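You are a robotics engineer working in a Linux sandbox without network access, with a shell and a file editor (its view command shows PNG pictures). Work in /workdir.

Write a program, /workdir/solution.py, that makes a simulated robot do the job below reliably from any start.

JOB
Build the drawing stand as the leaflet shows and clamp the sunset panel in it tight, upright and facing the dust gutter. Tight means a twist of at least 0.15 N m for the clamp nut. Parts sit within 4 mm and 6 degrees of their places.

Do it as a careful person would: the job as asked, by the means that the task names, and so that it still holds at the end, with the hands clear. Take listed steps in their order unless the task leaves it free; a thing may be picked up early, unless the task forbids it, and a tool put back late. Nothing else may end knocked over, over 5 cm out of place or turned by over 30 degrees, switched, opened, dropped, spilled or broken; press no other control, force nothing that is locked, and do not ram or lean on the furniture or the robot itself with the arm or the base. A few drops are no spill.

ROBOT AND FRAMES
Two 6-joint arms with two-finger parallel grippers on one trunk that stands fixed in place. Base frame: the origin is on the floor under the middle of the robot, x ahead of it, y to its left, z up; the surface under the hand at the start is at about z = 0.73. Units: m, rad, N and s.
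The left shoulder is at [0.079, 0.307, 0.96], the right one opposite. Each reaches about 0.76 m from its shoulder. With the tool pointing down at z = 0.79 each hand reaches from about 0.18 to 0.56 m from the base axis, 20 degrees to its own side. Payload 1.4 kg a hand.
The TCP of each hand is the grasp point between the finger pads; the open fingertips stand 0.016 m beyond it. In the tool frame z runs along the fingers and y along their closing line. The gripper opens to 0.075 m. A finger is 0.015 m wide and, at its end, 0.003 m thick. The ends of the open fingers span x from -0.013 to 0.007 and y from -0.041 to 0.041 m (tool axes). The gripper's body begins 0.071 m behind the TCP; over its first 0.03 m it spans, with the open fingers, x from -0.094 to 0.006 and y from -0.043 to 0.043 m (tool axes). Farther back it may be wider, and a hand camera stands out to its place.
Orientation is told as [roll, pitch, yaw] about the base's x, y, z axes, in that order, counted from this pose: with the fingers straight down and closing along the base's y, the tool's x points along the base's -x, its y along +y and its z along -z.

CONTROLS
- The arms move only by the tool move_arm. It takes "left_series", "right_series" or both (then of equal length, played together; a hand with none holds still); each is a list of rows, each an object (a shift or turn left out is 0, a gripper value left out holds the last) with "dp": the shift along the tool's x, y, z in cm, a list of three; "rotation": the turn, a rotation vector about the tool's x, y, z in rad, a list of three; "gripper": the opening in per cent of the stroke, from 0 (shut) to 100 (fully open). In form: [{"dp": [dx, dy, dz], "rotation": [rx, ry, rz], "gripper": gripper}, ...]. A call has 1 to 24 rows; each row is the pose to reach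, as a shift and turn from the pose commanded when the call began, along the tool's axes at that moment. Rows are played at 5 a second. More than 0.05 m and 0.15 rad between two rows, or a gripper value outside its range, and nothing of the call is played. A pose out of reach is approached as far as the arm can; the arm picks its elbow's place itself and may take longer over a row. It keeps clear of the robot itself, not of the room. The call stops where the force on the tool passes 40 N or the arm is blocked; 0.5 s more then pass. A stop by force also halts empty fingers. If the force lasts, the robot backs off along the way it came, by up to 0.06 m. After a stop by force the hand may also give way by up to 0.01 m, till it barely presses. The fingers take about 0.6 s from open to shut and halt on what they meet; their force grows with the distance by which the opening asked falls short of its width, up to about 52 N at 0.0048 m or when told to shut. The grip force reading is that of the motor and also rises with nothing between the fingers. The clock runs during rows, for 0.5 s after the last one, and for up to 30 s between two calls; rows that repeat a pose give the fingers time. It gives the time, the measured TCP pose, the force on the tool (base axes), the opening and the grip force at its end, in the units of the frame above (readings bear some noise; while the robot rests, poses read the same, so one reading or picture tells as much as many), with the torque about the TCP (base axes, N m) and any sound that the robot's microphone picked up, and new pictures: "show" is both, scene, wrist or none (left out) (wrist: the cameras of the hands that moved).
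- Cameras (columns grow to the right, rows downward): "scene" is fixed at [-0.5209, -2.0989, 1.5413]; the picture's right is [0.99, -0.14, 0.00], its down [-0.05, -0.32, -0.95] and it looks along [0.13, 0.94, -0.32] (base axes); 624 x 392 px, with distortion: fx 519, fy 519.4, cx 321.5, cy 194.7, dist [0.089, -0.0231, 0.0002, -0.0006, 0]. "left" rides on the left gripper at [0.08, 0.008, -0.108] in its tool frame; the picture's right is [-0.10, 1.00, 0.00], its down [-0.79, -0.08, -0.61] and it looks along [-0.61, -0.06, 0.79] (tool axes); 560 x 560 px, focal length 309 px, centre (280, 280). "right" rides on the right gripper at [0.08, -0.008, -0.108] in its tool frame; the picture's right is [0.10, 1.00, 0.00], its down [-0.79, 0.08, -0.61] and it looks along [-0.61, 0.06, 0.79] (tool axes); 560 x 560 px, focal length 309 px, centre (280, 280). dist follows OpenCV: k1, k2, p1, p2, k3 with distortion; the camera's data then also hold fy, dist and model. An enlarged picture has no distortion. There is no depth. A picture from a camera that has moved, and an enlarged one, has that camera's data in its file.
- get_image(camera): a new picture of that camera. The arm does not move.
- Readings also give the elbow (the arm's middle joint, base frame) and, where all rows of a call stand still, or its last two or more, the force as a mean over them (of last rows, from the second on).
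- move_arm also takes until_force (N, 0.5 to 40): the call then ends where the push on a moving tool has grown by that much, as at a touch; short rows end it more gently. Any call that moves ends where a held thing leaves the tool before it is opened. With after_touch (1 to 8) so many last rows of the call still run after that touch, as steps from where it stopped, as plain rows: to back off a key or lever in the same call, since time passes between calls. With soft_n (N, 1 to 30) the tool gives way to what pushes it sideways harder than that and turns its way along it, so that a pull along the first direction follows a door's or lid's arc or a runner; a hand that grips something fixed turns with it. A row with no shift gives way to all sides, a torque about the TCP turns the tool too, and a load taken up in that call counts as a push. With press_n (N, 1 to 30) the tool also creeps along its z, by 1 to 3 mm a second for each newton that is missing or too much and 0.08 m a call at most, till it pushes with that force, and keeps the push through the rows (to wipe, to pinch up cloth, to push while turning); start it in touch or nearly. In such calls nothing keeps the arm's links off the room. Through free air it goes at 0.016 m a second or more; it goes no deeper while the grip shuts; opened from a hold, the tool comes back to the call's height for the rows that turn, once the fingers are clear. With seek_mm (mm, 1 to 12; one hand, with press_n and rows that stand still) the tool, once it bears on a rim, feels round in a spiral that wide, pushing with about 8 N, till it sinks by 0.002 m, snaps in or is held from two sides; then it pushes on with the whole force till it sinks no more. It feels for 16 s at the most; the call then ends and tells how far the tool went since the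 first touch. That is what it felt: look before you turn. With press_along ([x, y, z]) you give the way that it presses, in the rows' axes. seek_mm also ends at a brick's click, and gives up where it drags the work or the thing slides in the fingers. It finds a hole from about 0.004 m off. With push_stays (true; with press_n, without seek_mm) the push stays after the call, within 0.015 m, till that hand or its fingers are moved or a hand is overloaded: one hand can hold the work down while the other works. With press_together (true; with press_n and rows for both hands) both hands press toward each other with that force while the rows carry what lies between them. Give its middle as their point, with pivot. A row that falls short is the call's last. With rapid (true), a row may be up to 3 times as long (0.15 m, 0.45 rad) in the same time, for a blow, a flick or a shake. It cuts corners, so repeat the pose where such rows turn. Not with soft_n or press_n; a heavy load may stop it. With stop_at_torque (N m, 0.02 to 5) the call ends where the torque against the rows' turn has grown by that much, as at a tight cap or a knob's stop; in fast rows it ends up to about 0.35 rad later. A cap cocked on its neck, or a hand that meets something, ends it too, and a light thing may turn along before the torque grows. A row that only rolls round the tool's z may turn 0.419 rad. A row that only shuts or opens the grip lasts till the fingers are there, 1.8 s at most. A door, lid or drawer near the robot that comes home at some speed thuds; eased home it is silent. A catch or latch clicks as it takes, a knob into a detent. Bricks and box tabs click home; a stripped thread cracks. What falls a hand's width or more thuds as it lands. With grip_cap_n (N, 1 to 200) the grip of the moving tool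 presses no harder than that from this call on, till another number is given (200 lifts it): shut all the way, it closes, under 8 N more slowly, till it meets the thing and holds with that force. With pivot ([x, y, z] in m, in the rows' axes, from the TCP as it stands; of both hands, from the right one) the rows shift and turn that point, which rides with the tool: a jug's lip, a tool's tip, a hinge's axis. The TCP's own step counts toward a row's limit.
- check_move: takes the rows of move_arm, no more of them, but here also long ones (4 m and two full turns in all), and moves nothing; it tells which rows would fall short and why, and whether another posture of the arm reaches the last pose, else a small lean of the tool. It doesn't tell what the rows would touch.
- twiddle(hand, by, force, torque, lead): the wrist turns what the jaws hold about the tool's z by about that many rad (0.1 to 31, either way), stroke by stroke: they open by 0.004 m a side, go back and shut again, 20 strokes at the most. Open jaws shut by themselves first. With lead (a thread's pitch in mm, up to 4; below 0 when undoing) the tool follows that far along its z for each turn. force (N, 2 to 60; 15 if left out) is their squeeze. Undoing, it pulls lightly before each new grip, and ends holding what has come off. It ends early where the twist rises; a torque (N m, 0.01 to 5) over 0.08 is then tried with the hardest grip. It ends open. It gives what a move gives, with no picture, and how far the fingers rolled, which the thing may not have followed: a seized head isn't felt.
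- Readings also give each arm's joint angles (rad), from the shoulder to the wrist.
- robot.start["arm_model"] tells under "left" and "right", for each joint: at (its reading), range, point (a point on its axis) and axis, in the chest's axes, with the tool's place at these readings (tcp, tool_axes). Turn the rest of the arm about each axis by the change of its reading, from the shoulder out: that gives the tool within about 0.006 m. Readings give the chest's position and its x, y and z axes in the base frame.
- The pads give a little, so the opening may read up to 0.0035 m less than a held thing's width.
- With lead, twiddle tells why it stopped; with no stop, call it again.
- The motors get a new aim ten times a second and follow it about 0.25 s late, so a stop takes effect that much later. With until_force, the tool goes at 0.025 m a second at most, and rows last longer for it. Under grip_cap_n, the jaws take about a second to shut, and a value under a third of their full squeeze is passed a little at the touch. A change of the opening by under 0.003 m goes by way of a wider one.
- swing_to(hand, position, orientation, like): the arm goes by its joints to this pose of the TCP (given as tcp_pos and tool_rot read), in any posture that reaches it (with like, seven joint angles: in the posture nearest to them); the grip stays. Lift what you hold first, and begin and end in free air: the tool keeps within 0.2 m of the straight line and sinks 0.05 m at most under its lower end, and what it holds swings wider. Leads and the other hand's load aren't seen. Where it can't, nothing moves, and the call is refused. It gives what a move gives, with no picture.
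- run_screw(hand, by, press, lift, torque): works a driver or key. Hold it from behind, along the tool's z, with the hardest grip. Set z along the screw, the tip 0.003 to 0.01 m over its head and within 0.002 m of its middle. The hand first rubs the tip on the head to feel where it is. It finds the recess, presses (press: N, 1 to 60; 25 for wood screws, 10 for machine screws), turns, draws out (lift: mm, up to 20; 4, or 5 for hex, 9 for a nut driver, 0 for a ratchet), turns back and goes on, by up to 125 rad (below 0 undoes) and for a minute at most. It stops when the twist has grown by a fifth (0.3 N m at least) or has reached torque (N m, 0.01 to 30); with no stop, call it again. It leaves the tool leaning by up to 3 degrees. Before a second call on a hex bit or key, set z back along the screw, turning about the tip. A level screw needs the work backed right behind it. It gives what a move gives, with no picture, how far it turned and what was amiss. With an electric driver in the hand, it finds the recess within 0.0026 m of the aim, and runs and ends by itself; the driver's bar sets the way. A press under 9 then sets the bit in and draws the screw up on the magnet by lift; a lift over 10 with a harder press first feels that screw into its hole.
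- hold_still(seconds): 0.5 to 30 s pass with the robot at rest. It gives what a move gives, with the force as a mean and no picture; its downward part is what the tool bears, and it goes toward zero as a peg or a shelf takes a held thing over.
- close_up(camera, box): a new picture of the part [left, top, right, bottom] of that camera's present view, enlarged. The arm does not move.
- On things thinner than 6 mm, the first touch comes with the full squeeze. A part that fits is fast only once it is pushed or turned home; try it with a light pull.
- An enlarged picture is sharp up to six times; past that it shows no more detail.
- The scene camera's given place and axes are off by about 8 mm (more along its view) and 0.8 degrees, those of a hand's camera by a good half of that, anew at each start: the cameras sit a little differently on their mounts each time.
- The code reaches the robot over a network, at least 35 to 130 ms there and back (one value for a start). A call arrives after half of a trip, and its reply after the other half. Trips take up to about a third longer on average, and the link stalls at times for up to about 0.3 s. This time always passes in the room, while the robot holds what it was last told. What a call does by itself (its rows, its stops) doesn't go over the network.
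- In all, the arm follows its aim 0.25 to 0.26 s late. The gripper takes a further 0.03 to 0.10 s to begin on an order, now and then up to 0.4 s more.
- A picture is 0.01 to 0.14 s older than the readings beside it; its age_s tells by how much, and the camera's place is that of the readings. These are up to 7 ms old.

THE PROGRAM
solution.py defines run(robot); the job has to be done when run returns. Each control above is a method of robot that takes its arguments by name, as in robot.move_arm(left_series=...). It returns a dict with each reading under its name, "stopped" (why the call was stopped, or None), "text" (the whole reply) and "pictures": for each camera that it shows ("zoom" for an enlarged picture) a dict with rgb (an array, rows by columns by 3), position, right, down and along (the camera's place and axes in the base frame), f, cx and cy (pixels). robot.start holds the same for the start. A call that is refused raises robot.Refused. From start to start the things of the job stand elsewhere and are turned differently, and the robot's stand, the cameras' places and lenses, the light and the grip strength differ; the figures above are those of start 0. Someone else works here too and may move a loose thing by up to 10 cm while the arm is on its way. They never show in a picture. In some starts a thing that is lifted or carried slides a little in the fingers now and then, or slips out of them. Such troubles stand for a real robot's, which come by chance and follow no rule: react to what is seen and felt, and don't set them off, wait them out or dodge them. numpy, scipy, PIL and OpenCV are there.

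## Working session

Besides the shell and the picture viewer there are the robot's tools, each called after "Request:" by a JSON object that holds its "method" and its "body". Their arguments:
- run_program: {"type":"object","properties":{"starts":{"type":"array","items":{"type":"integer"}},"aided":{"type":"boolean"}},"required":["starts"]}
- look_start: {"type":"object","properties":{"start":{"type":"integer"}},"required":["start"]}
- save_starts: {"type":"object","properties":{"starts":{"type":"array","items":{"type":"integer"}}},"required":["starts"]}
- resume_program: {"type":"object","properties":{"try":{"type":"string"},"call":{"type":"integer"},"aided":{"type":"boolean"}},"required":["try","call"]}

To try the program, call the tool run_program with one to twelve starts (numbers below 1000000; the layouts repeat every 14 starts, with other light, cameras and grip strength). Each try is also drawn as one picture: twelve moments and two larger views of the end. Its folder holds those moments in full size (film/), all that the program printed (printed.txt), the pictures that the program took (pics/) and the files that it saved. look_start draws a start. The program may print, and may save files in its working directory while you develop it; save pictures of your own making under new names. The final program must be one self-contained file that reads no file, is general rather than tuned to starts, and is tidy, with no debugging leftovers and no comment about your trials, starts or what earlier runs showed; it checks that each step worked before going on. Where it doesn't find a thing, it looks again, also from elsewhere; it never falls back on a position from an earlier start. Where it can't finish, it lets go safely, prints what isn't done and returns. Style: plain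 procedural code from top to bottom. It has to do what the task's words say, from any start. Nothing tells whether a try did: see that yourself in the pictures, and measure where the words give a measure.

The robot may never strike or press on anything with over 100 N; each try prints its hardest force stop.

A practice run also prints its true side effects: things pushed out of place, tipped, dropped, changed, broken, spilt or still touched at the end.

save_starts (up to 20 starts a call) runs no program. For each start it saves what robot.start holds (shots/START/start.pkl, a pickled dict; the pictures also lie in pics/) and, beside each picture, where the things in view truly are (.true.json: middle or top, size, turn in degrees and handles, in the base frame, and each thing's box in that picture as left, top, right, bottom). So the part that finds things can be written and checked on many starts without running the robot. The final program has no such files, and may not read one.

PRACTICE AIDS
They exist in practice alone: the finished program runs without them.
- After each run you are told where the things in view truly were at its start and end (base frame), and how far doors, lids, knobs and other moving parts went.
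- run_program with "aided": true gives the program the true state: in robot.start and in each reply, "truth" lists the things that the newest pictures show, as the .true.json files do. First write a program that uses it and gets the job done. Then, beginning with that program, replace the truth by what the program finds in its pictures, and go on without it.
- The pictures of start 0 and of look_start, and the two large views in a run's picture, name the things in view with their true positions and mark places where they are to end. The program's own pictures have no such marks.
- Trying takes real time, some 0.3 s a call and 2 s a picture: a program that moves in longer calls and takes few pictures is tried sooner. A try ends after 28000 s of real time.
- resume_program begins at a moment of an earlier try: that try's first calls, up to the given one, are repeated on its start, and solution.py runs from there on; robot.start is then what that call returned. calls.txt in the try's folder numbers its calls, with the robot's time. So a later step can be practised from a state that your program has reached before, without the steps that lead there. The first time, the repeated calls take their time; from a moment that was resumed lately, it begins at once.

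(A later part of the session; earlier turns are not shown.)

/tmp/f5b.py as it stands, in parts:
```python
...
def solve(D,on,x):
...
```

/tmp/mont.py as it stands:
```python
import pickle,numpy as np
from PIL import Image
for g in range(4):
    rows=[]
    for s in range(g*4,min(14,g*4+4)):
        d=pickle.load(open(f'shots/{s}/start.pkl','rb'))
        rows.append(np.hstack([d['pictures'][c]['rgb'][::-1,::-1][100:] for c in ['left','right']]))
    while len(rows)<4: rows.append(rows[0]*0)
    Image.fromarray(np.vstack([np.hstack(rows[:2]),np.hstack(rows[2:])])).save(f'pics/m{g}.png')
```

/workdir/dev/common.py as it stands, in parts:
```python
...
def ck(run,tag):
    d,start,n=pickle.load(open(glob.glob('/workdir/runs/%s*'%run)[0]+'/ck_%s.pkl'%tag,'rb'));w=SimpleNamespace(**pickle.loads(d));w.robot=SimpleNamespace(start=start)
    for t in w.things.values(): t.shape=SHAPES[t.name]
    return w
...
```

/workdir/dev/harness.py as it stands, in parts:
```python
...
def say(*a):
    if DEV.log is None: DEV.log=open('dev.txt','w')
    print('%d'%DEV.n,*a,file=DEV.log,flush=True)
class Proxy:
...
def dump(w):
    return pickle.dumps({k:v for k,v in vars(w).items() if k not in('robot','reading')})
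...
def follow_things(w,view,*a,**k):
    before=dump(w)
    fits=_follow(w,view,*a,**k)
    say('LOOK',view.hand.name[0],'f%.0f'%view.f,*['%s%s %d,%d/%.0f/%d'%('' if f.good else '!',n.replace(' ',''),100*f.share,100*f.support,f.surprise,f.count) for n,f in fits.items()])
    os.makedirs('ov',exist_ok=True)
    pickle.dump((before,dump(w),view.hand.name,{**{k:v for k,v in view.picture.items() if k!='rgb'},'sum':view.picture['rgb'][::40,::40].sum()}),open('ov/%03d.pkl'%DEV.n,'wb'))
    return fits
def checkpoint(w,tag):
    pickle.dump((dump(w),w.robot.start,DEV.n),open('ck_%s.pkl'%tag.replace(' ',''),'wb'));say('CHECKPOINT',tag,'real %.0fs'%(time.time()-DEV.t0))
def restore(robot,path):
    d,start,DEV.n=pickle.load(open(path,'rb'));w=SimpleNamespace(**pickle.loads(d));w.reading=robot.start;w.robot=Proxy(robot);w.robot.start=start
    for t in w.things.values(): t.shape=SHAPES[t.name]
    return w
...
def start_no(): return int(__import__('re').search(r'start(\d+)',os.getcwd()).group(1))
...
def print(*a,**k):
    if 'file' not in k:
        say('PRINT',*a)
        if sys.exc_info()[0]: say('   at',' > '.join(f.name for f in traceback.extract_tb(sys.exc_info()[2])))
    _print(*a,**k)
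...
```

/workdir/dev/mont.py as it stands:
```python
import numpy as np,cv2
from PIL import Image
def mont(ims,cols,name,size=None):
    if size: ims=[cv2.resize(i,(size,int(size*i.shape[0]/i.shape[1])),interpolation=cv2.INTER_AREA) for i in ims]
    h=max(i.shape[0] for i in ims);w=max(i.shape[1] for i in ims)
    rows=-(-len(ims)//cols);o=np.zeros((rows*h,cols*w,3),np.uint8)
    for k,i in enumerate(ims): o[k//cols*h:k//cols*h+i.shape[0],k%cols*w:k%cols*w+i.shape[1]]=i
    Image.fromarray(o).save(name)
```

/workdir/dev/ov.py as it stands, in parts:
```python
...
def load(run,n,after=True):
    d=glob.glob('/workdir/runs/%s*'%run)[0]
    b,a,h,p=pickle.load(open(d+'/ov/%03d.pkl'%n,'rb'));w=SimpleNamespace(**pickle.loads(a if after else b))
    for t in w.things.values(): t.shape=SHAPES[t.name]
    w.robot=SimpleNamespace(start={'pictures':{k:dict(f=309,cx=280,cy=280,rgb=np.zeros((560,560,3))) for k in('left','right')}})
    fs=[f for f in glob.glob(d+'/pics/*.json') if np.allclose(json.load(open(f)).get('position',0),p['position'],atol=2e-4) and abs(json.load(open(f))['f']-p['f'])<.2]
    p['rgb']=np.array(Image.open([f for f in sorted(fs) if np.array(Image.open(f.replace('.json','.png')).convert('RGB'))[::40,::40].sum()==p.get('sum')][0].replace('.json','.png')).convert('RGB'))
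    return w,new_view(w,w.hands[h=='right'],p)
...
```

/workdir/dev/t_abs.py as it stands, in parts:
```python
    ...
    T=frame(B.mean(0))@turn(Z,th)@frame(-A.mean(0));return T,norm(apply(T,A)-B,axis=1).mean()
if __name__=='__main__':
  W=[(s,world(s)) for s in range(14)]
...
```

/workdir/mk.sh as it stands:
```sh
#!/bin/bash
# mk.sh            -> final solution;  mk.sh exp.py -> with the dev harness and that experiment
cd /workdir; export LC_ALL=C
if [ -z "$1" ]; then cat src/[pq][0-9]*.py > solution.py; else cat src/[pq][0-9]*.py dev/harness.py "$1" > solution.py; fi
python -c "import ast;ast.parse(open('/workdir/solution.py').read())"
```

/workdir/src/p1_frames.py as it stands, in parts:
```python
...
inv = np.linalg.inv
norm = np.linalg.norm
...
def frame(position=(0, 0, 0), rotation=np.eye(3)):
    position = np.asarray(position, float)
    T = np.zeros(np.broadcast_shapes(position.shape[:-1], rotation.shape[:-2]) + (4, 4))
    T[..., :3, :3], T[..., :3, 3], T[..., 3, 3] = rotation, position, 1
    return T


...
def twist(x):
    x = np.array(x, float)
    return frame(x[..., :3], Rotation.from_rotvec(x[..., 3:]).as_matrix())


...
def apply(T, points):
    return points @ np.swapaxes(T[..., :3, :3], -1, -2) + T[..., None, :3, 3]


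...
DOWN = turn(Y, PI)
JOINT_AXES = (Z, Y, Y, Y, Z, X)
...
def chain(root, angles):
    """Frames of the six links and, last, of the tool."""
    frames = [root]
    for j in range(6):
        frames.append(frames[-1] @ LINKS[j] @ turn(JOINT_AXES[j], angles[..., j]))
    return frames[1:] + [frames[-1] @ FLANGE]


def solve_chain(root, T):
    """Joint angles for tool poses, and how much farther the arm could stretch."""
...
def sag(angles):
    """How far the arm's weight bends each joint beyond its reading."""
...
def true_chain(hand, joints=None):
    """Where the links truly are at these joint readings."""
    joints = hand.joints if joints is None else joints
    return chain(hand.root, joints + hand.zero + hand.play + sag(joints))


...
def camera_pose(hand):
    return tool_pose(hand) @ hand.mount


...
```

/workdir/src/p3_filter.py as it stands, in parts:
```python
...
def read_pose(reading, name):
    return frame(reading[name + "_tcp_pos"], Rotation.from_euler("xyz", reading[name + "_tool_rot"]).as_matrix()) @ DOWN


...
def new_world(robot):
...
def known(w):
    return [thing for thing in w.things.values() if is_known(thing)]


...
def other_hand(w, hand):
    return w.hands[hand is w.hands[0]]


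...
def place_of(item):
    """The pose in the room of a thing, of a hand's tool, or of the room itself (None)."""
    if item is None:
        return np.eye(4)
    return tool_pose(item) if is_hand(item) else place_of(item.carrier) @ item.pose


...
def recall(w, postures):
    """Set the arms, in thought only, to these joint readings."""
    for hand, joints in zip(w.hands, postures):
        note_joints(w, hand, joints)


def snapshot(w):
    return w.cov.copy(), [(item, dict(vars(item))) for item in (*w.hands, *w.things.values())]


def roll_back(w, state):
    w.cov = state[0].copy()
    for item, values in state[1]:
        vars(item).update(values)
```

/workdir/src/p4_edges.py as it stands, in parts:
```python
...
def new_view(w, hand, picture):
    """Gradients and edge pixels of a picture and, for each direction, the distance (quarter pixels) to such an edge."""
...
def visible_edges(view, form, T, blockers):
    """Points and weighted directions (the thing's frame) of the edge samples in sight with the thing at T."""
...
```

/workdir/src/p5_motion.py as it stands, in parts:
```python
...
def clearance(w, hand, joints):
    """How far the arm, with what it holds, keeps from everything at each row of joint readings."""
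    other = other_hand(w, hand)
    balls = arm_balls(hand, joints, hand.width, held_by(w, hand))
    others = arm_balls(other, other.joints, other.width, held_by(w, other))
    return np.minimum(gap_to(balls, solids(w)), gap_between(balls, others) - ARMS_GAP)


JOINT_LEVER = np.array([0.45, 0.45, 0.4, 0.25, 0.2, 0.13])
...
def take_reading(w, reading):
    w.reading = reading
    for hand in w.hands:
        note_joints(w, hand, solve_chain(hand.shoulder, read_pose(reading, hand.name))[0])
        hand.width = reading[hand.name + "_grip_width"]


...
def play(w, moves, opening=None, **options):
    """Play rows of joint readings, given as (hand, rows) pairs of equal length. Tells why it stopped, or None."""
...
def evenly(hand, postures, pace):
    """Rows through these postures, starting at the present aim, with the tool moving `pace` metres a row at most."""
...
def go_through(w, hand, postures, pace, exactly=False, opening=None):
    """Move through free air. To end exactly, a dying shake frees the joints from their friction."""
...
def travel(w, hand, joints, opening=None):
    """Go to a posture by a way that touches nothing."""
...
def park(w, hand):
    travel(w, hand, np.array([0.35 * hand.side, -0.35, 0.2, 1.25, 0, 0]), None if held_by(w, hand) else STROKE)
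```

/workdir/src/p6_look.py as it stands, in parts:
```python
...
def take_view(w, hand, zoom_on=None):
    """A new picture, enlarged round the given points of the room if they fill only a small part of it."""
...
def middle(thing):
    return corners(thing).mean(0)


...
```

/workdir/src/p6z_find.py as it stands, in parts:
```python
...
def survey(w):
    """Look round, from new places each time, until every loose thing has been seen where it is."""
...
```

```bash
cd /workdir/dev; cat > x.py <<'E'
from common import *
from scipy.optimize import least_squares
np.set_printoptions(precision=3,linewidth=220)
D=[]
for j1,j3,v in [(-.5,-.5,[1.462,1.436,1.409,1.389,1.371]),(-.5,-.85,[1.45,1.41,1.363,1.33,1.303]),(-1.2,-.5,[1.408,1.401,1.396,1.392,1.391]),(-1.2,-.85,[1.392,1.377,1.366,1.345,1.333])]:
    D+=[[j1,j2,j3,j4,-1,0] for j2,j4 in zip((.1,.35,.6,.85,1.1),v)]
D+=[[-.2,.1,j3,j4,0,0] for j3,j4 in zip((.1,-.3,-.55,-.7,-.8,-.9),[1.49,1.484,1.483,1.48,1.482,1.487])]
D+=[[-0.218,1.245,-0.836,1.309,0.997,1.301],[-0.349,1.249,-0.85,1.321,0.992,1.302],[-0.346,0.801,-0.846,1.373,0.997,1.303],[-0.346,0.798,-0.846,1.361,0.506,1.302],[-0.346,0.805,-0.853,1.357,0.002,0.006],[-0.346,0.799,-1.,1.306,-0.002,0.004]]
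D=np.array(D);w=ck('031_start16',485);R=w.hands[1];P=chain(R.shoulder,D)[6];T=true_chain(R,D)[6]
for name,f,n in [('world shift',lambda x:frame(x[:3])@P,3),('world rot',lambda x:frame(P[:,:3,3]+x[:3])@twist([0,0,0,*x[3:6]])@frame(-P[:,:3,3])@P,6),('tool twist',lambda x:P@twist(x[:6]),6),('true+shift',lambda x:frame(x[:3]-[.01,0,0])@T,3)]:
    r=least_squares(lambda x:solve_chain(R.shoulder,f(x))[0][:,3]-x[-1],np.r_[np.zeros(n),1.45]);print(name,r.x,'%.4f'%r.fun.std());print(r.fun)
E
OMP_NUM_THREADS=1 python x.py
```

```text
world shift [ 0.021 -0.001  0.     1.536] 0.0322
[-0.005 -0.01  -0.015 -0.017 -0.023  0.009  0.038  0.076  0.049  0.03  -0.006 -0.016 -0.02  -0.022 -0.024  0.005  0.002  0.011  0.011  0.014 -0.033 -0.037 -0.034 -0.032 -0.024 -0.01   0.014  0.012  0.048  0.047  0.046
 -0.083]
world rot [ 0.028 -0.001  0.003 -0.024 -0.005  0.006  1.535] 0.0280
[-0.017 -0.01  -0.002  0.009  0.015 -0.033  0.021  0.053  0.033  0.022  0.004 -0.01  -0.015 -0.02  -0.023  0.006 -0.     0.007  0.002 -0.    -0.025 -0.029 -0.024 -0.019 -0.007  0.021  0.013  0.006  0.046  0.039  0.035
 -0.096]
tool twist [ 0.025  0.007  0.042  0.047  0.144 -0.018  1.433] 0.0188
[-0.009 -0.004 -0.006 -0.006 -0.005  0.024  0.024  0.011  0.003 -0.004 -0.047 -0.03  -0.017 -0.004  0.012 -0.002  0.007  0.013  0.011  0.013  0.     0.005  0.012  0.016  0.023  0.034 -0.015  0.005  0.009  0.003 -0.052
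 -0.022]
true+shift [0.025 0.001 0.002 1.644] 0.0389
[-0.011 -0.009 -0.012 -0.011 -0.017  0.024  0.114  0.072  0.046  0.024 -0.018 -0.028 -0.036 -0.043 -0.048  0.011  0.01   0.02   0.022  0.023 -0.045 -0.04  -0.033 -0.027 -0.016  0.007  0.002 -0.003  0.035  0.038  0.038
 -0.09 ]
```

```bash
cd /workdir/dev; sed -i '/^for name,f,n/,$d' x.py; cp x.py lim.py; cat >> lim.py <<'E'
def jac(q):
    F=chain(np.eye(4),q);p=F[6][...,:3,3]
    return np.stack([np.concatenate([np.cross(f[...,:3,a],p-f[...,:3,3]),f[...,:3,a]],-1) for f,a in zip(F,JOINT_AXES)],-1)
def dls(q,e,lam,wr):
    W=np.r_[1,1,1,wr,wr,wr];J=jac(q)*W[:,None];JT=np.swapaxes(J,-1,-2)
    return (JT@np.linalg.solve(J@JT+lam**2*np.eye(6),(np.broadcast_to(e,q.shape)*W)[...,None]))[...,0]
def perr(A,B):
    return np.concatenate([A[...,:3,3]-B[...,:3,3],Rotation.from_matrix(A[...,:3,:3]@np.swapaxes(B[...,:3,:3],-1,-2)).as_rotvec()],-1)
def read_of(qp,off,c,lam,wr,mode):
    q=qp-off
    if mode==0: return q+dls(qp,np.r_[-c,0,0,0],lam,wr)
    G=frame(-c)@chain(np.eye(4),q)[6]
    for _ in range(mode): q=q+dls(q,perr(G,chain(np.eye(4),q)[6]),lam,wr)
    return q
def phys(qr,off,*a):
    qp=qr+off
    for _ in range(25): qp=qp+.7*(qr-read_of(qp,off,*a))
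    return qp
if __name__=='__main__':
  for mode in (0,1,2,3):
    for wr in (1,.3):
        r=least_squares(lambda x:phys(D,R.zero,x[:3],x[3],wr,mode)[:,3]-x[4],[.02,0,0,.05,1.536]);print(mode,wr,r.x,'%.4f'%r.fun.std())
    print(r.fun)
E
OMP_NUM_THREADS=1 python lim.py
```

```text
0 1 [ 0.016 -0.003 -0.003  0.017  1.563] 0.0134
0 0.3 [ 0.015 -0.003 -0.005  0.012  1.55 ] 0.0143
[ 0.016  0.008  0.001 -0.    -0.002 -0.002 -0.011 -0.016  0.003  0.004  0.004 -0.002 -0.001  0.002  0.008 -0.013 -0.02  -0.015 -0.014 -0.003  0.025  0.017  0.013  0.007  0.006  0.007  0.001  0.002 -0.004  0.008  0.024
 -0.054]
1 1 [ 0.015 -0.003 -0.003  0.016  1.563] 0.0139
1 0.3 [ 0.015 -0.002 -0.003  0.011  1.565] 0.0141
[ 0.013  0.006 -0.001 -0.003 -0.005 -0.001 -0.005 -0.001  0.009 -0.004  0.002 -0.003 -0.003 -0.001  0.002 -0.014 -0.019 -0.012 -0.011  0.     0.015  0.009  0.006  0.002  0.003  0.005 -0.009 -0.008  0.004  0.026  0.037
 -0.051]
2 1 [ 0.015 -0.003 -0.002  0.018  1.57 ] 0.0093
2 0.3 [ 0.016 -0.003 -0.002  0.015  1.569] 0.0090
[ 0.012  0.005 -0.003 -0.006 -0.011  0.002 -0.002 -0.006  0.006  0.015  0.004 -0.001 -0.001  0.001  0.004 -0.01  -0.012 -0.004 -0.006 -0.     0.013  0.007  0.006  0.003  0.004  0.009  0.005  0.008 -0.002  0.001  0.009
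 -0.033]
3 1 [ 0.015 -0.003 -0.001  0.024  1.575] 0.0099
3 0.3 [ 0.014 -0.003 -0.003  0.014  1.555] 0.0100
[ 0.017  0.008 -0.001 -0.005 -0.01   0.003 -0.005 -0.014 -0.004  0.013  0.005  0.     0.001  0.003  0.007 -0.013 -0.015 -0.009 -0.01  -0.004  0.023  0.016  0.014  0.009  0.01   0.012  0.006  0.013 -0.006 -0.01  -0.005
 -0.004]
```

```bash
cd /workdir/dev; cat > x.py <<'E'
from lim import *
def read2(qm,c,lam,wr,mode,useoff):
    off=R.zero*useoff
    if mode=='lin': return qm+dls(qm+off,np.r_[-c,0,0,0],lam,wr)
    if mode=='cap':
        d=dls(qm+off,np.r_[-c,0,0,0],1e-4,wr);return qm+d/np.maximum(1,abs(d).max(1,keepdims=True)/(10*lam))
    if mode=='pos':
        J=jac(qm+off)[:,:3];JT=np.swapaxes(J,1,2);return qm+(JT@np.linalg.solve(J@JT+lam**2*np.eye(3),-np.broadcast_to(c,(len(qm),3))[...,None]))[...,0]
    q=qm;G=frame(-c)@chain(np.eye(4),q)[6]
    for _ in range(mode): q=q+dls(q,perr(G,chain(np.eye(4),q)[6]),lam,wr)
    return q
def ph(qr,*a):
    if a[3]=='inv': return qr+dls(qr+R.zero*a[4],np.r_[a[0],0,0,0],a[1],a[2])
    qp=qr.copy()
    for _ in range(25): qp=qp+.7*(qr-read2(qp,*a))
    return qp
for mode in ('lin','inv','cap',2,4):
  for wr in (1,.3):
    r=min((least_squares(lambda x:ph(D,x[:3],x[3],wr,mode,0)[:,3]-x[4],[.024,0,0,l,1.54],loss='soft_l1',f_scale=.01) for l in (.015,.03,.06)),key=lambda r:r.cost);print(mode,wr,r.x,'%.4f'%r.fun.std())
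  print(r.fun)
E
OMP_NUM_THREADS=1 python x.py
```

```text
lin 1 [ 0.017 -0.003 -0.002  0.017  1.482] 0.0145
lin 0.3 [ 0.016 -0.002 -0.003  0.011  1.471] 0.0141
[ 0.013  0.006 -0.    -0.001 -0.003 -0.003 -0.006 -0.001  0.009 -0.004  0.003 -0.003 -0.002  0.     0.004 -0.015 -0.019 -0.012 -0.01   0.002  0.015  0.008  0.006  0.001  0.001  0.003 -0.009 -0.008  0.004  0.026  0.037
 -0.051]
inv 1 [ 0.021 -0.006 -0.001 -0.     1.494] 0.0100
inv 0.3 [ 0.021 -0.006 -0.001 -0.     1.494] 0.0100
[ 0.004  0.002 -0.003 -0.003 -0.005 -0.002 -0.002 -0.01  -0.009 -0.01   0.015  0.013  0.016  0.019  0.023  0.004  0.007  0.016  0.014  0.016  0.001 -0.004 -0.004 -0.006 -0.002  0.005 -0.013 -0.009 -0.004 -0.011 -0.009
 -0.008]
cap 1 [ 0.015 -0.004 -0.003  0.026  1.475] 0.0170
cap 0.3 [ 0.016 -0.004 -0.003  0.027  1.482] 0.0193
[ 0.003 -0.    -0.003 -0.001 -0.001 -0.005  0.05   0.01  -0.019 -0.043 -0.002 -0.005 -0.002  0.002  0.007 -0.008  0.007  0.042  0.018  0.006  0.007  0.001  0.    -0.003 -0.001  0.004 -0.04  -0.031  0.012  0.002 -0.
 -0.044]
2 1 [ 0.021 -0.004  0.002  0.029  1.527] 0.0218
2 0.3 [ 0.025 -0.003  0.003  0.026  1.539] 0.0320
[ 0.013  0.014  0.012  0.011  0.004  0.011  0.004 -0.023 -0.043 -0.059  0.025  0.015  0.011  0.007  0.002  0.018  0.01   0.009 -0.005 -0.013 -0.022 -0.022 -0.014 -0.007  0.003  0.01  -0.078 -0.08  -0.051 -0.025 -0.015
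 -0.108]
4 1 [ 0.017 -0.003 -0.001  0.04   1.491] 0.0114
4 0.3 [ 0.017 -0.003 -0.002  0.028  1.484] 0.0101
[ 0.009  0.003 -0.004 -0.006 -0.01  -0.    -0.001 -0.004  0.004  0.006  0.004 -0.001 -0.     0.002  0.004 -0.008 -0.009 -0.002 -0.003  0.001  0.007  0.002  0.001 -0.002  0.001  0.006 -0.001 -0.    -0.003  0.005  0.015
 -0.049]
```

```bash
cd /workdir/dev; cat > e4.py <<'E'
def experiment(robot):
    w=new_world(Proxy(robot));survey(w);checkpoint(w,'s');h=w.hands[start_no()!=6];park(w,other_hand(w,h));out=[]
    q=w.random.uniform([-.9,.2,-1.,-.2,-1.1,-1.8],[.5,1.45,-.3,1.2,1.1,1.8],(3000,6))*[h.side,1,1,1,1,1]
    q=q[clearance(w,h,q)>.045];lens=robot.start['pictures'][h.name];view=SimpleNamespace(f=lens["f"],centre=np.array([280,280]),size=560)
    def good(j):
        C=true_chain(h,j)[6]@h.mount
        return sum(len(visible_edges(view,t.shape,inv(C)@place_of(t),[])[0]) for t in known(w) if t.kind!='board' and norm(middle(t)-C[:3,3])<.36)>330
    Q=[j for j in q[:900] if good(j)][:32];say(len(Q));state=snapshot(w)
    while Q:
        j=Q.pop(int(np.argmin([norm((a-h.joints)*JOINT_LEVER) for a in Q])))
        try: travel(w,h,j)
        except Failed as e: say(e);continue
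        v=take_view(w,h);out.append((h.name,v.postures,v.picture))
    pickle.dump(out,open('views.pkl','wb'))
E
cd ..; ./mk.sh dev/e4.py
```

```text
(no output)
```

Request:
{"method": "run_program", "body": {"starts": [16,10,6]}}

```text
start 16: the program ran to its end; ended at 129 s after 78 calls; force stops 0; side effects: none; picture: runs/040_start16/film.png
truly, at the start (base frame, m): stand base middle [0.433, 0.075, 0.761], turned 81.0 degrees; stand post middle [0.419, -0.185, 0.748], turned 180.0 degrees; stand post middle [0.475, -0.185, 0.748], turned 180.0 degrees; head rail middle [0.613, -0.32, 0.761], turned -30.0 degrees; grooved ledge middle [0.604, 0.166, 0.751], turned -70.0 degrees; dust gutter middle [0.547, 0.378, 0.749], turned -25.0 degrees; sunset panel middle [0.611, -0.135, 0.829], turned -90.0 degrees; panel clamp middle [0.38, 0.277, 0.746], turned 112.0 degrees; clamp nut middle [0.339, -0.134, 0.737], turned 119.0 degrees; drawing board middle [0.634, 0.065, 0.734], turned -90.0 degrees
truly, at the end (base frame, m): stand base middle [0.433, 0.075, 0.761], turned 81.0 degrees; stand post middle [0.419, -0.185, 0.748], turned 180.0 degrees; stand post middle [0.475, -0.185, 0.748], turned 180.0 degrees; head rail middle [0.613, -0.32, 0.761], turned -30.0 degrees; grooved ledge middle [0.604, 0.166, 0.751], turned -70.0 degrees; dust gutter middle [0.547, 0.378, 0.749], turned -25.0 degrees; sunset panel middle [0.611, -0.135, 0.829], turned -90.0 degrees; panel clamp middle [0.38, 0.277, 0.746], turned 112.0 degrees; clamp nut middle [0.339, -0.134, 0.737], turned 119.0 degrees; slotted block middle [0.609, -0.135, 0.753], turned -90.0 degrees; drawing board middle [0.634, 0.065, 0.734], turned -90.0 degrees; drawing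 stand leaflet middle [0.768, 0.185, 0.872], turned -90.0 degrees; press nut middle [0.435, 0.5, 0.737], turned -90.0 degrees; rammer middle [0.502, 0.483, 0.756], turned -90.0 degrees; press nut middle [0.435, 0.57, 0.737], turned -90.0 degrees; rammer middle [0.502, 0.535, 0.756], turned -90.0 degrees

start 10: the program ran to its end; ended at 133 s after 81 calls; force stops 0; side effects: none; picture: runs/040_start10/film.png
truly, at the start (base frame, m): stand base middle [0.432, 0.056, 0.761], turned 174.0 degrees; stand post middle [0.467, -0.175, 0.748], turned -180.0 degrees; stand post middle [0.523, -0.175, 0.748], turned -180.0 degrees; head rail middle [0.652, -0.335, 0.759], turned -46.0 degrees; grooved ledge middle [0.426, 0.393, 0.75], turned -130.0 degrees; dust gutter middle [0.545, 0.335, 0.749], turned -90.0 degrees; sunset panel middle [0.659, -0.125, 0.829], turned -90.0 degrees; panel clamp middle [0.672, 0.154, 0.75], turned 159.0 degrees; clamp nut middle [0.387, -0.079, 0.737], turned -166.0 degrees; drawing board middle [0.682, 0.075, 0.734], turned -90.0 degrees
truly, at the end (base frame, m): stand base middle [0.432, 0.056, 0.761], turned 174.0 degrees; stand post middle [0.467, -0.175, 0.748], turned -180.0 degrees; stand post middle [0.523, -0.175, 0.748], turned -180.0 degrees; head rail middle [0.652, -0.335, 0.759], turned -46.0 degrees; grooved ledge middle [0.426, 0.393, 0.75], turned -130.0 degrees; dust gutter middle [0.545, 0.335, 0.749], turned -90.0 degrees; sunset panel middle [0.659, -0.125, 0.829], turned -90.0 degrees; panel clamp middle [0.672, 0.154, 0.75], turned 159.0 degrees; clamp nut middle [0.387, -0.079, 0.737], turned -166.0 degrees; slotted block middle [0.657, -0.125, 0.753], turned -90.0 degrees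; drawing board middle [0.682, 0.075, 0.734], turned -90.0 degrees; press nut middle [0.485, 0.5, 0.737], turned -90.0 degrees; rammer middle [0.552, 0.483, 0.756], turned -90.0 degrees; press nut middle [0.485, 0.57, 0.737], turned -90.0 degrees; rammer middle [0.552, 0.535, 0.756], turned -90.0 degrees

start 6: the program ran to its end; ended at 115 s after 67 calls; force stops 0; side effects: none; picture: runs/040_start6/film.png
truly, at the start (base frame, m): stand base middle [0.344, -0.092, 0.76], turned 6.0 degrees; stand post middle [0.379, -0.329, 0.748], turned 177.0 degrees; stand post middle [0.435, -0.332, 0.748], turned 177.0 degrees; head rail middle [0.491, -0.335, 0.762], turned -93.0 degrees; grooved ledge middle [0.547, -0.016, 0.751], turned -78.0 degrees; dust gutter middle [0.31, 0.127, 0.744], turned -121.0 degrees; sunset panel middle [0.573, -0.29, 0.829], turned -93.0 degrees; panel clamp middle [0.495, 0.254, 0.75], turned 20.0 degrees; clamp nut middle [0.648, -0.433, 0.746], turned 121.0 degrees; drawing board middle [0.607, -0.091, 0.734], turned -93.0 degrees
truly, at the end (base frame, m): stand base middle [0.344, -0.092, 0.76], turned 6.0 degrees; stand post middle [0.379, -0.329, 0.748], turned 177.0 degrees; stand post middle [0.435, -0.332, 0.748], turned 177.0 degrees; head rail middle [0.491, -0.335, 0.762], turned -93.0 degrees; grooved ledge middle [0.547, -0.016, 0.751], turned -78.0 degrees; dust gutter middle [0.31, 0.127, 0.744], turned -121.0 degrees; sunset panel middle [0.573, -0.29, 0.829], turned -93.0 degrees; panel clamp middle [0.495, 0.254, 0.75], turned 20.0 degrees; clamp nut middle [0.648, -0.433, 0.746], turned 121.0 degrees; drawing board middle [0.607, -0.091, 0.734], turned -93.0 degrees; drawing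 stand leaflet middle [0.746, 0.022, 0.872], turned -93.0 degrees; rammer middle [0.502, 0.333, 0.756], turned -90.0 degrees; press nut middle [0.435, 0.35, 0.737], turned -90.0 degrees; rammer middle [0.548, 0.359, 0.756], turned -90.0 degrees; rammer middle [0.502, 0.385, 0.756], turned -90.0 degrees; rammer holder middle [0.525, 0.385, 0.74], turned -90.0 degrees
```

```bash
cd /workdir/dev; cat > x.py <<'E'
from common import *
out={}
for s in (16,10,6):
    w=ck('040_start%d'%s,'s');st=snapshot(w);M=[]
    for name,post,pic in pickle.load(open('../runs/040_start%d/views.pkl'%s,'rb')):
        roll_back(w,st);h=w.hands[name=='right'];recall(w,post);w.cov[48:]*=.1;w.cov[:,48:]*=.1
        i=h.at+18;w.cov[i:i+6,i:i+6]+=np.diag([.005,.005,.005,.01,.01,.01])**2
        v=new_view(w,h,pic);C0=camera_pose(h);f=follow_things(w,v)
        if sum(x.good for x in f.values())>=3: M.append((h.joints,camera_pose(h),C0))
    out[s]=(h,*map(np.array,zip(*M)));print(s,len(M))
pickle.dump(out,open('../tmp/cal.pkl','wb'))
E
OMP_NUM_THREADS=1 python x.py; cat > cal2.py <<'E'
from lim import *
out=pickle.load(open('../tmp/cal.pkl','rb'))
def model(h,q,x,mode):
    zero,c,mount,root,lam=x[:6],x[6:9],x[9:15],x[15:21],x[21]
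    a=q+zero+sag(q);B=h.shoulder@twist(root);e=np.r_[c,0,0,0]
    if mode=='root': B=frame(c)@B
    elif mode=='inv': a=a+dls(q,e,1e-5,1)
    elif mode=='invd': a=a+dls(q,e,lam,1)
    elif mode=='invd.3': a=a+dls(q,e,lam,.3)
    elif mode=='invz': a=a+dls(q+zero,e,lam,1)
    elif mode=='lin': a=phys(q,zero,c,lam,1,0)+sag(q)
    return chain(B,a)[6]@h.given_mount@twist(mount)
if __name__=='__main__':
 for s,(h,q,C,C0) in out.items():
    print(s,'survey model',perr(C,C0).std(0)*1e3)
    for mode in('root','inv','invd','invd.3','invz','lin'):
        f=lambda x:np.r_[(perr(C,model(h,q,x,mode))/[.0005,.0005,.0005,.002,.002,.002]).ravel(),x[15:21]/[.02,.01,.005,.01,.01,.01],x[9:15]/.007,x[:6]/.06]
        r=least_squares(f,np.r_[h.zero,np.zeros(15),.02],loss='soft_l1');E=perr(C,model(h,q,r.x,mode))
        print('  %-7s %.0f'%(mode,r.cost),np.round(E.std(0)*1e3,1),np.round(r.x[:9]*1e3),np.round(r.x[15:]*1e3))
E
OMP_NUM_THREADS=1 python cal2.py
```

```text
16 25
10 23
6 18
16 survey model [1.605 1.66  1.536 5.674 5.69  3.733]
  root    147 [1.2 1.  1.3 3.5 3.7 2.9] [14. 10.  5. 97. 16. 25. 16.  7.  1.] [ -0.   0.   0.   3. -19.   0.  20.]
  inv     144 [1.2 1.  1.3 3.6 3.7 2.9] [14. 17.  1. 97. 15. 25. 17. -3.  2.] [ -0.  10.  -0.   3. -23.   0.  20.]
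  invd    144 [1.2 1.  1.3 3.6 3.7 2.9] [14. 17.  1. 97. 15. 25. 17. -3.  2.] [ -0.  10.  -0.   3. -23.   0.  -0.]
  invd.3  143 [1.2 1.1 1.3 3.6 3.6 2.7] [14. 17.  1. 98. 15. 25. 14. -2.  2.] [  3.   9.   0.   3. -22.   0.  17.]
  invz    145 [1.2 1.  1.3 3.6 3.7 2.9] [14. 16.  1. 95. 16. 25. 16. -3.  3.] [  0.  10.  -0.   3. -20.   0.   0.]
  lin     145 [1.2 1.  1.4 3.5 3.7 2.9] [ 14.  14.  -5. 103.  16.  25.   5.  -1.  -4.] [ 12.   8.   4.   3. -20.   0.  92.]
10 survey model [1.977 1.463 2.695 5.118 8.512 3.968]
  root    197 [2.1 0.8 2.7 3.  7.6 2.3] [  3.  15.   3. -79.  -8.  79. -13.  -0.  11.] [  0.   0.  -0.  -6. -13.   0.  20.]
  inv     194 [2.  0.8 2.6 3.  7.5 2.3] [  5.  13.   1. -75.  -9.  80. -14.  12.   9.] [  2. -13.   1.  -7. -13.   0.  20.]
  invd    194 [2.  0.8 2.6 3.  7.5 2.3] [  5.  13.   1. -74.  -9.  80. -17.  13.   8.] [  5. -14.   1.  -7. -14.   0.  15.]
  invd.3  194 [2.  0.8 2.6 3.  7.5 2.4] [  4.  13.   1. -74.  -9.  80. -16.  14.   9.] [  4. -14.   1.  -7. -14.   0.  10.]
  invz    195 [2.  0.8 2.6 3.  7.5 2.3] [  4.  12.  -0. -73.  -7.  80. -13.  13.   7.] [  1. -14.   3.  -7. -13.   0.   7.]
  lin     194 [1.9 0.8 2.6 3.  7.4 2.4] [  5.  -4.   5. -62.  -8.  81.   0.  -3. -12.] [-13.   1.  13.  -7. -14.   0. 128.]
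6 survey model [1.983 2.048 1.08  3.714 2.357 2.328]
  root    80 [0.7 2.1 0.8 3.5 2.2 2.3] [  2.  12. -26.  77.  -9. -28.   3.   2.  -4.] [  0.   0.  -0.   4. -15.   0.  20.]
  inv     80 [0.6 2.1 0.8 3.5 2.2 2.3] [  2.  12. -24.  76.  -9. -28.   2.  -4.  -3.] [  1.   5.  -1.   4. -15.   0.  20.]
  invd    80 [0.6 2.1 0.8 3.5 2.2 2.3] [  2.  12. -24.  76.  -9. -28.   2.  -4.  -3.] [  1.   5.  -1.   4. -15.   0.  -0.]
  invd.3  80 [0.6 2.1 0.8 3.5 2.2 2.3] [  2.  12. -24.  76.  -9. -28.   2.  -4.  -3.] [  1.   5.  -1.   4. -15.   0.  -0.]
  invz    79 [0.6 2.1 0.8 3.4 2.2 2.3] [  1.  12. -23.  75.  -9. -28.   7.  -0.  -3.] [ -4.   2.  -0.   4. -15.   0.  -0.]
  lin     78 [0.5 2.1 0.9 3.4 2.3 2.3] [  1.  11. -23.  76.  -9. -28.   6.  -6.  -4.] [ -3.   7.   0.   4. -15.   0.  11.]
```

```bash
cd /workdir/dev; cat > x.py <<'E'
from cal2 import *
np.set_printoptions(precision=2)
for s in (16,):
    h,q,C,C0=out[s]
    F=chain(h.shoulder,q);u=F[3][:,:3,3]-F[1][:,:3,3];u/=norm(u,axis=1)[:,None];E=perr(C,C0)*1e3
    for k in np.argsort(q[:,2]): print(q[k],np.round(E[k]),'rad %.1f'%(E[k,:3]@u[k]),'ux %.2f'%u[k,0])
E
OMP_NUM_THREADS=1 python x.py
```

```text
[ 0.75  1.19 -0.89  1.03 -0.83  1.4 ] [-2.  1. -1. -1. -8.  6.] rad -0.7 ux 0.72
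[ 0.78  1.12 -0.79  0.88 -0.92  1.11] [ -1.   2.  -1.  -1. -11.   6.] rad 0.8 ux 0.70
[ 0.82  0.89 -0.72  1.1   0.23 -1.47] [-2. -0.  0.  1.  1.  4.] rad -1.0 ux 0.63
[ 0.89  1.06 -0.67  1.05 -0.72 -1.36] [ -0.  -2.  -1.   5. -10.   4.] rad -1.7 ux 0.62
[-0.26  0.8  -0.59  1.09  0.58  1.  ] [ 2.  7.  1. -5.  8.  1.] rad 0.8 ux 0.89
[ 0.87  0.82 -0.58  1.01 -0.09 -1.47] [-0.  1. -0.  2.  2.  7.] rad 0.5 ux 0.60
[ 0.56  0.91 -0.57  1.21  0.6   1.06] [-2.  2.  1. -7. -1.  5.] rad -0.9 ux 0.81
[ 0.59  0.79 -0.52  0.75 -0.29  1.69] [-3.  2. -2. -2. -9.  5.] rad -2.6 ux 0.77
[-0.15  0.81 -0.51  1.01  0.3  -0.03] [1. 2. 2. 3. 5. 5.] rad 1.6 ux 0.92
[ 0.65  0.71 -0.49  1.02 -0.29 -1.32] [ 1.  1. -0.  4.  0.  9.] rad 0.9 ux 0.71
[ 0.67  1.02 -0.47  0.29  1.02  0.74] [ -4.   2.   5. -12.   8.  -3.] rad -0.9 ux 0.78
[ 0.87  0.88 -0.46  1.13 -1.04  0.58] [-0.  0.  2. -0. -2.  9.] rad 0.6 ux 0.62
[ 0.8   0.84 -0.46  0.5   0.42  0.05] [-2.  2.  2. -9.  2. -5.] rad 0.7 ux 0.67
[ 0.62  0.87 -0.45  1.18  0.06  0.51] [-1. -0.  0. -3. -7. -1.] rad -0.8 ux 0.78
[-0.    0.64 -0.44  1.1   0.33 -0.69] [0. 2. 1. 2. 3. 0.] rad 0.7 ux 0.88
[ 0.82  0.99 -0.42  0.51  0.49  1.78] [  1.   3.   2. -18.   7.  -1.] rad 2.7 ux 0.67
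[ 0.62  0.8  -0.4   0.77  0.19  0.5 ] [-0. -0.  0. -1. -0. -2.] rad -0.5 ux 0.77
[ 0.86  0.83 -0.4   0.64 -0.77 -1.05] [ 3. -1.  1.  7.  2.  8.] rad 1.2 ux 0.63
[-0.15  0.73 -0.4   0.98  1.    0.36] [-1.  3.  2. -4.  2. -1.] rad -1.1 ux 0.91
[ 0.7   0.85 -0.32  0.84 -0.77  0.87] [  1.  -0.  -1.   2. -10.   1.] rad 0.6 ux 0.74
[ 0.59  0.74 -0.32  0.82  0.54 -1.5 ] [ 0. -1. -0.  2.  5.  0.] rad -0.4 ux 0.78
[ 0.44  0.52 -0.32  0.89 -0.03 -1.28] [1. 0. 1. 1. 0. 2.] rad 0.9 ux 0.77
[ 0.73  0.76 -0.31  0.62  0.35  1.79] [-1.  2.  0. -8.  4. -1.] rad 0.8 ux 0.71
[-0.12  0.59 -0.31  1.06  0.64 -0.99] [ 0.  2. -0.  4.  4. -0.] rad -0.1 ux 0.88
[ 0.08  0.6  -0.31  1.16 -0.09 -0.5 ] [ 1.  1. -1.  5. -3.  2.] rad 0.6 ux 0.89
```

```bash
cd /workdir/dev; cat > e4.py <<'E'
def experiment(robot):
    w=restore(robot,'../040_start%d/ck_s.pkl'%start_no());h=w.hands[1];take_reading(w,robot.start)
    for k in w.hands: k.aim=read_pose(robot.start,k.name)
    out=[];go_through(w,h,[np.array([-.1,0,-.2,1,0,0])],.03)
    for j3 in (-.2,-.4,-.6,-.7,-.8,-.87,-.94,-1,-1.06,-1.12,-1.2):
        j2=1.12-.489*(j3+1.331);q=np.array([-.05,j2,j3,.95-j2-j3,0,0])
        s=play(w,[(h,evenly(h,[q],.02)+[q,q])]);say(q-h.joints,s)
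        v=take_view(w,h);out.append((h.name,v.postures,v.picture))
    pickle.dump(out,open('views.pkl','wb'))
E
cd ..; ./mk.sh dev/e4.py
```

```text
(no output)
```

Request:
{"method": "run_program", "body": {"starts": [16,10]}}

```text
start 16: the program ran to its end; ended at 22 s after 23 calls; force stops 2, the hardest at 40 N; side effects: none; picture: runs/041_start16/film.png
truly, at the start (base frame, m): stand base middle [0.433, 0.075, 0.761], turned 81.0 degrees; stand post middle [0.419, -0.185, 0.748], turned 180.0 degrees; stand post middle [0.475, -0.185, 0.748], turned 180.0 degrees; head rail middle [0.613, -0.32, 0.761], turned -30.0 degrees; grooved ledge middle [0.604, 0.166, 0.751], turned -70.0 degrees; dust gutter middle [0.547, 0.378, 0.749], turned -25.0 degrees; sunset panel middle [0.611, -0.135, 0.829], turned -90.0 degrees; panel clamp middle [0.38, 0.277, 0.746], turned 112.0 degrees; clamp nut middle [0.339, -0.134, 0.737], turned 119.0 degrees; drawing board middle [0.634, 0.065, 0.734], turned -90.0 degrees
truly, at the end (base frame, m): stand base middle [0.433, 0.075, 0.761], turned 81.0 degrees; stand post middle [0.419, -0.185, 0.748], turned 180.0 degrees; stand post middle [0.475, -0.185, 0.748], turned 180.0 degrees; head rail middle [0.613, -0.32, 0.761], turned -30.0 degrees; grooved ledge middle [0.604, 0.166, 0.751], turned -70.0 degrees; dust gutter middle [0.547, 0.378, 0.749], turned -25.0 degrees; sunset panel middle [0.611, -0.135, 0.829], turned -90.0 degrees; panel clamp middle [0.38, 0.277, 0.746], turned 112.0 degrees; clamp nut middle [0.339, -0.134, 0.737], turned 119.0 degrees; slotted block middle [0.609, -0.135, 0.753], turned -90.0 degrees; drawing board middle [0.634, 0.065, 0.734], turned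 -90.0 degrees

start 10: the program ran to its end; ended at 22 s after 23 calls; force stops 0; side effects: none; picture: runs/041_start10/film.png
truly, at the start (base frame, m): stand base middle [0.432, 0.056, 0.761], turned 174.0 degrees; stand post middle [0.467, -0.175, 0.748], turned -180.0 degrees; stand post middle [0.523, -0.175, 0.748], turned -180.0 degrees; head rail middle [0.652, -0.335, 0.759], turned -46.0 degrees; grooved ledge middle [0.426, 0.393, 0.75], turned -130.0 degrees; dust gutter middle [0.545, 0.335, 0.749], turned -90.0 degrees; sunset panel middle [0.659, -0.125, 0.829], turned -90.0 degrees; panel clamp middle [0.672, 0.154, 0.75], turned 159.0 degrees; clamp nut middle [0.387, -0.079, 0.737], turned -166.0 degrees; drawing board middle [0.682, 0.075, 0.734], turned -90.0 degrees
truly, at the end (base frame, m): stand base middle [0.432, 0.056, 0.761], turned 174.0 degrees; stand post middle [0.467, -0.175, 0.748], turned -180.0 degrees; stand post middle [0.523, -0.175, 0.748], turned -180.0 degrees; head rail middle [0.652, -0.335, 0.759], turned -46.0 degrees; grooved ledge middle [0.426, 0.393, 0.75], turned -130.0 degrees; dust gutter middle [0.545, 0.335, 0.749], turned -90.0 degrees; sunset panel middle [0.659, -0.125, 0.829], turned -90.0 degrees; panel clamp middle [0.672, 0.154, 0.75], turned 159.0 degrees; clamp nut middle [0.387, -0.079, 0.737], turned -166.0 degrees; slotted block middle [0.657, -0.125, 0.753], turned -90.0 degrees; drawing board middle [0.682, 0.075, 0.734], turned -90.0 degrees
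```

```bash
cd /workdir/dev; cat > x.py <<'E'
from lim import *
np.set_printoptions(precision=2)
for s in (16,10):
    w=ck('040_start%d'%s,'s');st=snapshot(w);M=[];last=np.eye(4)
    for name,post,pic in pickle.load(open('../runs/041_start%d/views.pkl'%s,'rb')):
        roll_back(w,st);h=w.hands[name=='right'];recall(w,post);w.cov[48:]*=.1;w.cov[:,48:]*=.1
        i=h.at+18;w.cov[i:i+6,i:i+6]+=np.diag([.008,.008,.008,.01,.01,.01])**2
        v=new_view(w,h,pic);C0=camera_pose(h);h.mount=h.mount@last;f=follow_things(w,v);last=inv(C0)@camera_pose(h)
        c=np.array([.24*h.zero[3],0,0]);q=h.joints
        pred=perr(chain(h.shoulder,q+dls(q,np.r_[c,0,0,0],1e-5,1))[6],frame(c)@chain(h.shoulder,q)[6])
        print(s,h.joints,sum(x.good for x in f.values()),np.round(perr(camera_pose(h),C0)*1e3,1),np.round(pred[:3]*1e3,1))
E
OMP_NUM_THREADS=1 python x.py
```

```text
16 [-0.05  0.56 -0.18  0.57  0.   -0.  ] 2 [ 3.6  0.5  4.3 -0.9 13.4  3.7] [-0.8  0.1 -0.7]
16 [-0.05  0.66 -0.39  0.67  0.   -0.  ] 2 [ 2.   0.1  4.3  4.4 10.8  3.1] [-1.2  0.1 -0.9]
16 [-0.05  0.75 -0.57  0.76  0.   -0.  ] 2 [0.5 0.1 3.4 7.  6.8 1.6] [-1.9  0.1 -1.2]
16 [-0.05  0.8  -0.67  0.82  0.   -0.  ] 2 [-1.   0.1  2.5  8.8  4.   1.5] [-2.6  0.2 -1.5]
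16 [-0.05  0.85 -0.79  0.88  0.   -0.  ] 2 [-3.2 -0.3  1.4 10.2  3.2  0.7] [-3.8  0.2 -2.1]
16 [-0.05  0.88 -0.84  0.9   0.   -0.  ] 2 [-4.7 -0.5  1.  11.   2.  -0.2] [-4.7  0.3 -2.5]
16 [-0.05  0.91 -0.91  0.94  0.   -0.  ] 2 [-7.4 -0.7  0.1 12.   0.5 -0.5] [-6.3  0.3 -3.2]
16 [-0.05  0.95 -0.98  0.98  0.   -0.  ] 2 [-11.2  -0.6  -2.   12.3   1.4  -0.3] [-9.3  0.5 -4.6]
16 [-0.05  0.97 -1.02  0.99  0.   -0.  ] 2 [-15.6  -0.5  -4.5  13.1  -3.    0.6] [-11.9   0.6  -5.8]
16 [-0.05  0.99 -1.    1.01  0.   -0.  ] 2 [-13.1   0.2  -0.1   9.4 -12.9   0.2] [-11.    0.6  -5. ]
16 [-0.05  1.03 -1.03  1.05  0.   -0.  ] 2 [-18.5  -0.4  -4.9  13.6  -1.9  -2.1] [-13.6   0.7  -5.7]
10 [-0.05  0.56 -0.2   0.58  0.   -0.  ] 2 [ 0.9 -1.2  3.4  6.2 10.1  4.2] [-0.5  0.1 -0.5]
10 [-0.05  0.66 -0.39  0.68  0.   -0.  ] 2 [ 0.8  0.5  6.3  0.8 15.8  6.3] [-0.8  0.1 -0.6]
10 [-0.05  0.76 -0.6   0.78  0.   -0.  ] 2 [ 2.1 -0.1  7.3  0.7 22.2 11.8] [-1.3  0.1 -0.9]
10 [-0.05  0.8  -0.69  0.83  0.   -0.  ] 2 [ 1.3 -0.3  8.3  4.2 21.4  9.5] [-1.7  0.1 -1.1]
10 [-0.05  0.85 -0.79  0.88  0.   -0.  ] 2 [ 1.8 -5.4  5.3  1.6 21.8 35.6] [-2.4  0.2 -1.4]
10 [-0.05  0.88 -0.85  0.91  0.   -0.  ] 2 [ 1.4 -6.3  5.1  2.5 21.9 37.3] [-3.1  0.2 -1.8]
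10 [-0.05  0.92 -0.93  0.95  0.   -0.  ] 2 [ 0.8 -5.9  4.8  3.6 20.3 35.7] [-4.4  0.3 -2.4]
10 [-0.05  0.94 -0.98  0.98  0.   -0.  ] 2 [ -0.5 -10.6   1.5   5.9  15.3  54.6] [-5.8  0.3 -3.1]
10 [-0.05  0.98 -1.04  1.02  0.   -0.  ] 2 [ -2.2 -11.3   0.1   8.8  12.8  55. ] [-8.7  0.5 -4.5]
10 [-0.05  1.01 -1.1   1.05  0.   -0.  ] 2 [-4.2 -7.8  1.2  9.6 16.5 40.5] [-13.6   0.7  -6.8]
10 [-0.05  1.03 -1.15  1.08  0.   -0.  ] 2 [-6.1 -8.9 -0.5 10.6 15.2 42.9] [-21.2   1.1 -10.6]
```

```bash
cd /workdir/dev; cat > x.py <<'E'
from cal2 import *
np.set_printoptions(precision=1)
def cref(zero,P):
    q=solve_chain(np.eye(4),frame(P)@DOWN)[0];return -jac(q)[:3]@zero
for s in (16,10):
    w=ck('040_start%d'%s,'s');st=snapshot(w);M=[];last=np.eye(4)
    for name,post,pic in pickle.load(open('../runs/041_start%d/views.pkl'%s,'rb')):
        roll_back(w,st);h=w.hands[name=='right'];recall(w,post);w.cov[48:]*=.1;w.cov[:,48:]*=.1
        i=h.at+18;w.cov[i:i+6,i:i+6]+=np.diag([.008,.008,.008,.002,.002,.002])**2
        v=new_view(w,h,pic);C0=camera_pose(h);h.mount=h.mount@frame(last[:3,3]);f=follow_things(w,v);last=inv(C0)@camera_pose(h)
        P=middle(w.things['rail']);C=C0.copy();C[:3,3]+=apply(camera_pose(h)@inv(C0),P[None])[0]-P
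        M.append((h.joints,C,C0))
    q,C,C0=map(np.array,zip(*M));F=chain(h.shoulder,q);u=F[3][:,:3,3]-F[1][:,:3,3];u/=norm(u,axis=1)[:,None]
    rad=(perr(C,C0)[:,:3]*u).sum(1)*1e3;print(s,q[:,2]*100);print('obs',rad-rad[:3].mean());c=cref(h.zero,(.34,0,.01));print(c*1e3)
    for lam in (0,.01,.02,.03):
        p=(perr(chain(h.shoulder,q+h.zero+dls(q,np.r_[c,0,0,0],lam,1))[6],frame(c)@chain(h.shoulder,q+h.zero)[6])[:,:3]*u).sum(1)*1e3;print(lam,p-p[:3].mean())
E
OMP_NUM_THREADS=1 python x.py
```

```text
16 [ -17.8  -38.6  -57.4  -67.4  -78.9  -84.3  -90.6  -98.1 -102.2 -100.2 -103. ]
obs [  0.8  -0.1  -0.7  -1.6  -3.9  -5.   -7.4 -12.  -15.8  -9.2 -19. ]
[22.6 -5.1  3.4]
0 [  0.8   0.2  -1.   -2.   -4.   -5.4  -7.9 -12.8 -17.  -15.1 -18.8]
0.01 [  0.9   0.2  -1.   -2.1  -4.1  -5.5  -7.7 -12.  -15.3 -13.8 -16.7]
0.02 [  1.    0.2  -1.2  -2.3  -4.3  -5.6  -7.5 -10.6 -12.7 -11.9 -13.6]
0.03 [  1.2   0.2  -1.4  -2.6  -4.6  -5.8  -7.5  -9.9 -11.3 -10.7 -11.9]
10 [ -19.7  -39.4  -59.8  -69.1  -79.2  -85.4  -92.9  -97.9 -104.2 -109.9 -114.6]
obs [  1.1  -0.4  -0.7  -0.8  -3.8  -3.5  -3.8  -6.6  -8.5  -6.3 -12.8]
[-16.8   0.2   4.6]
0 [  0.3   0.1  -0.4  -0.8  -1.4  -2.   -3.2  -4.4  -7.  -11.4 -18.4]
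0.01 [ 0.2  0.1 -0.3 -0.6 -1.  -1.5 -2.2 -3.  -4.4 -6.3 -8.4]
0.02 [ 0.   0.  -0.1 -0.1 -0.1 -0.1 -0.1  0.   0.4  1.1  2.4]
0.03 [-0.2 -0.1  0.3  0.5  0.9  1.3  2.   2.6  3.8  5.2  6.7]
```

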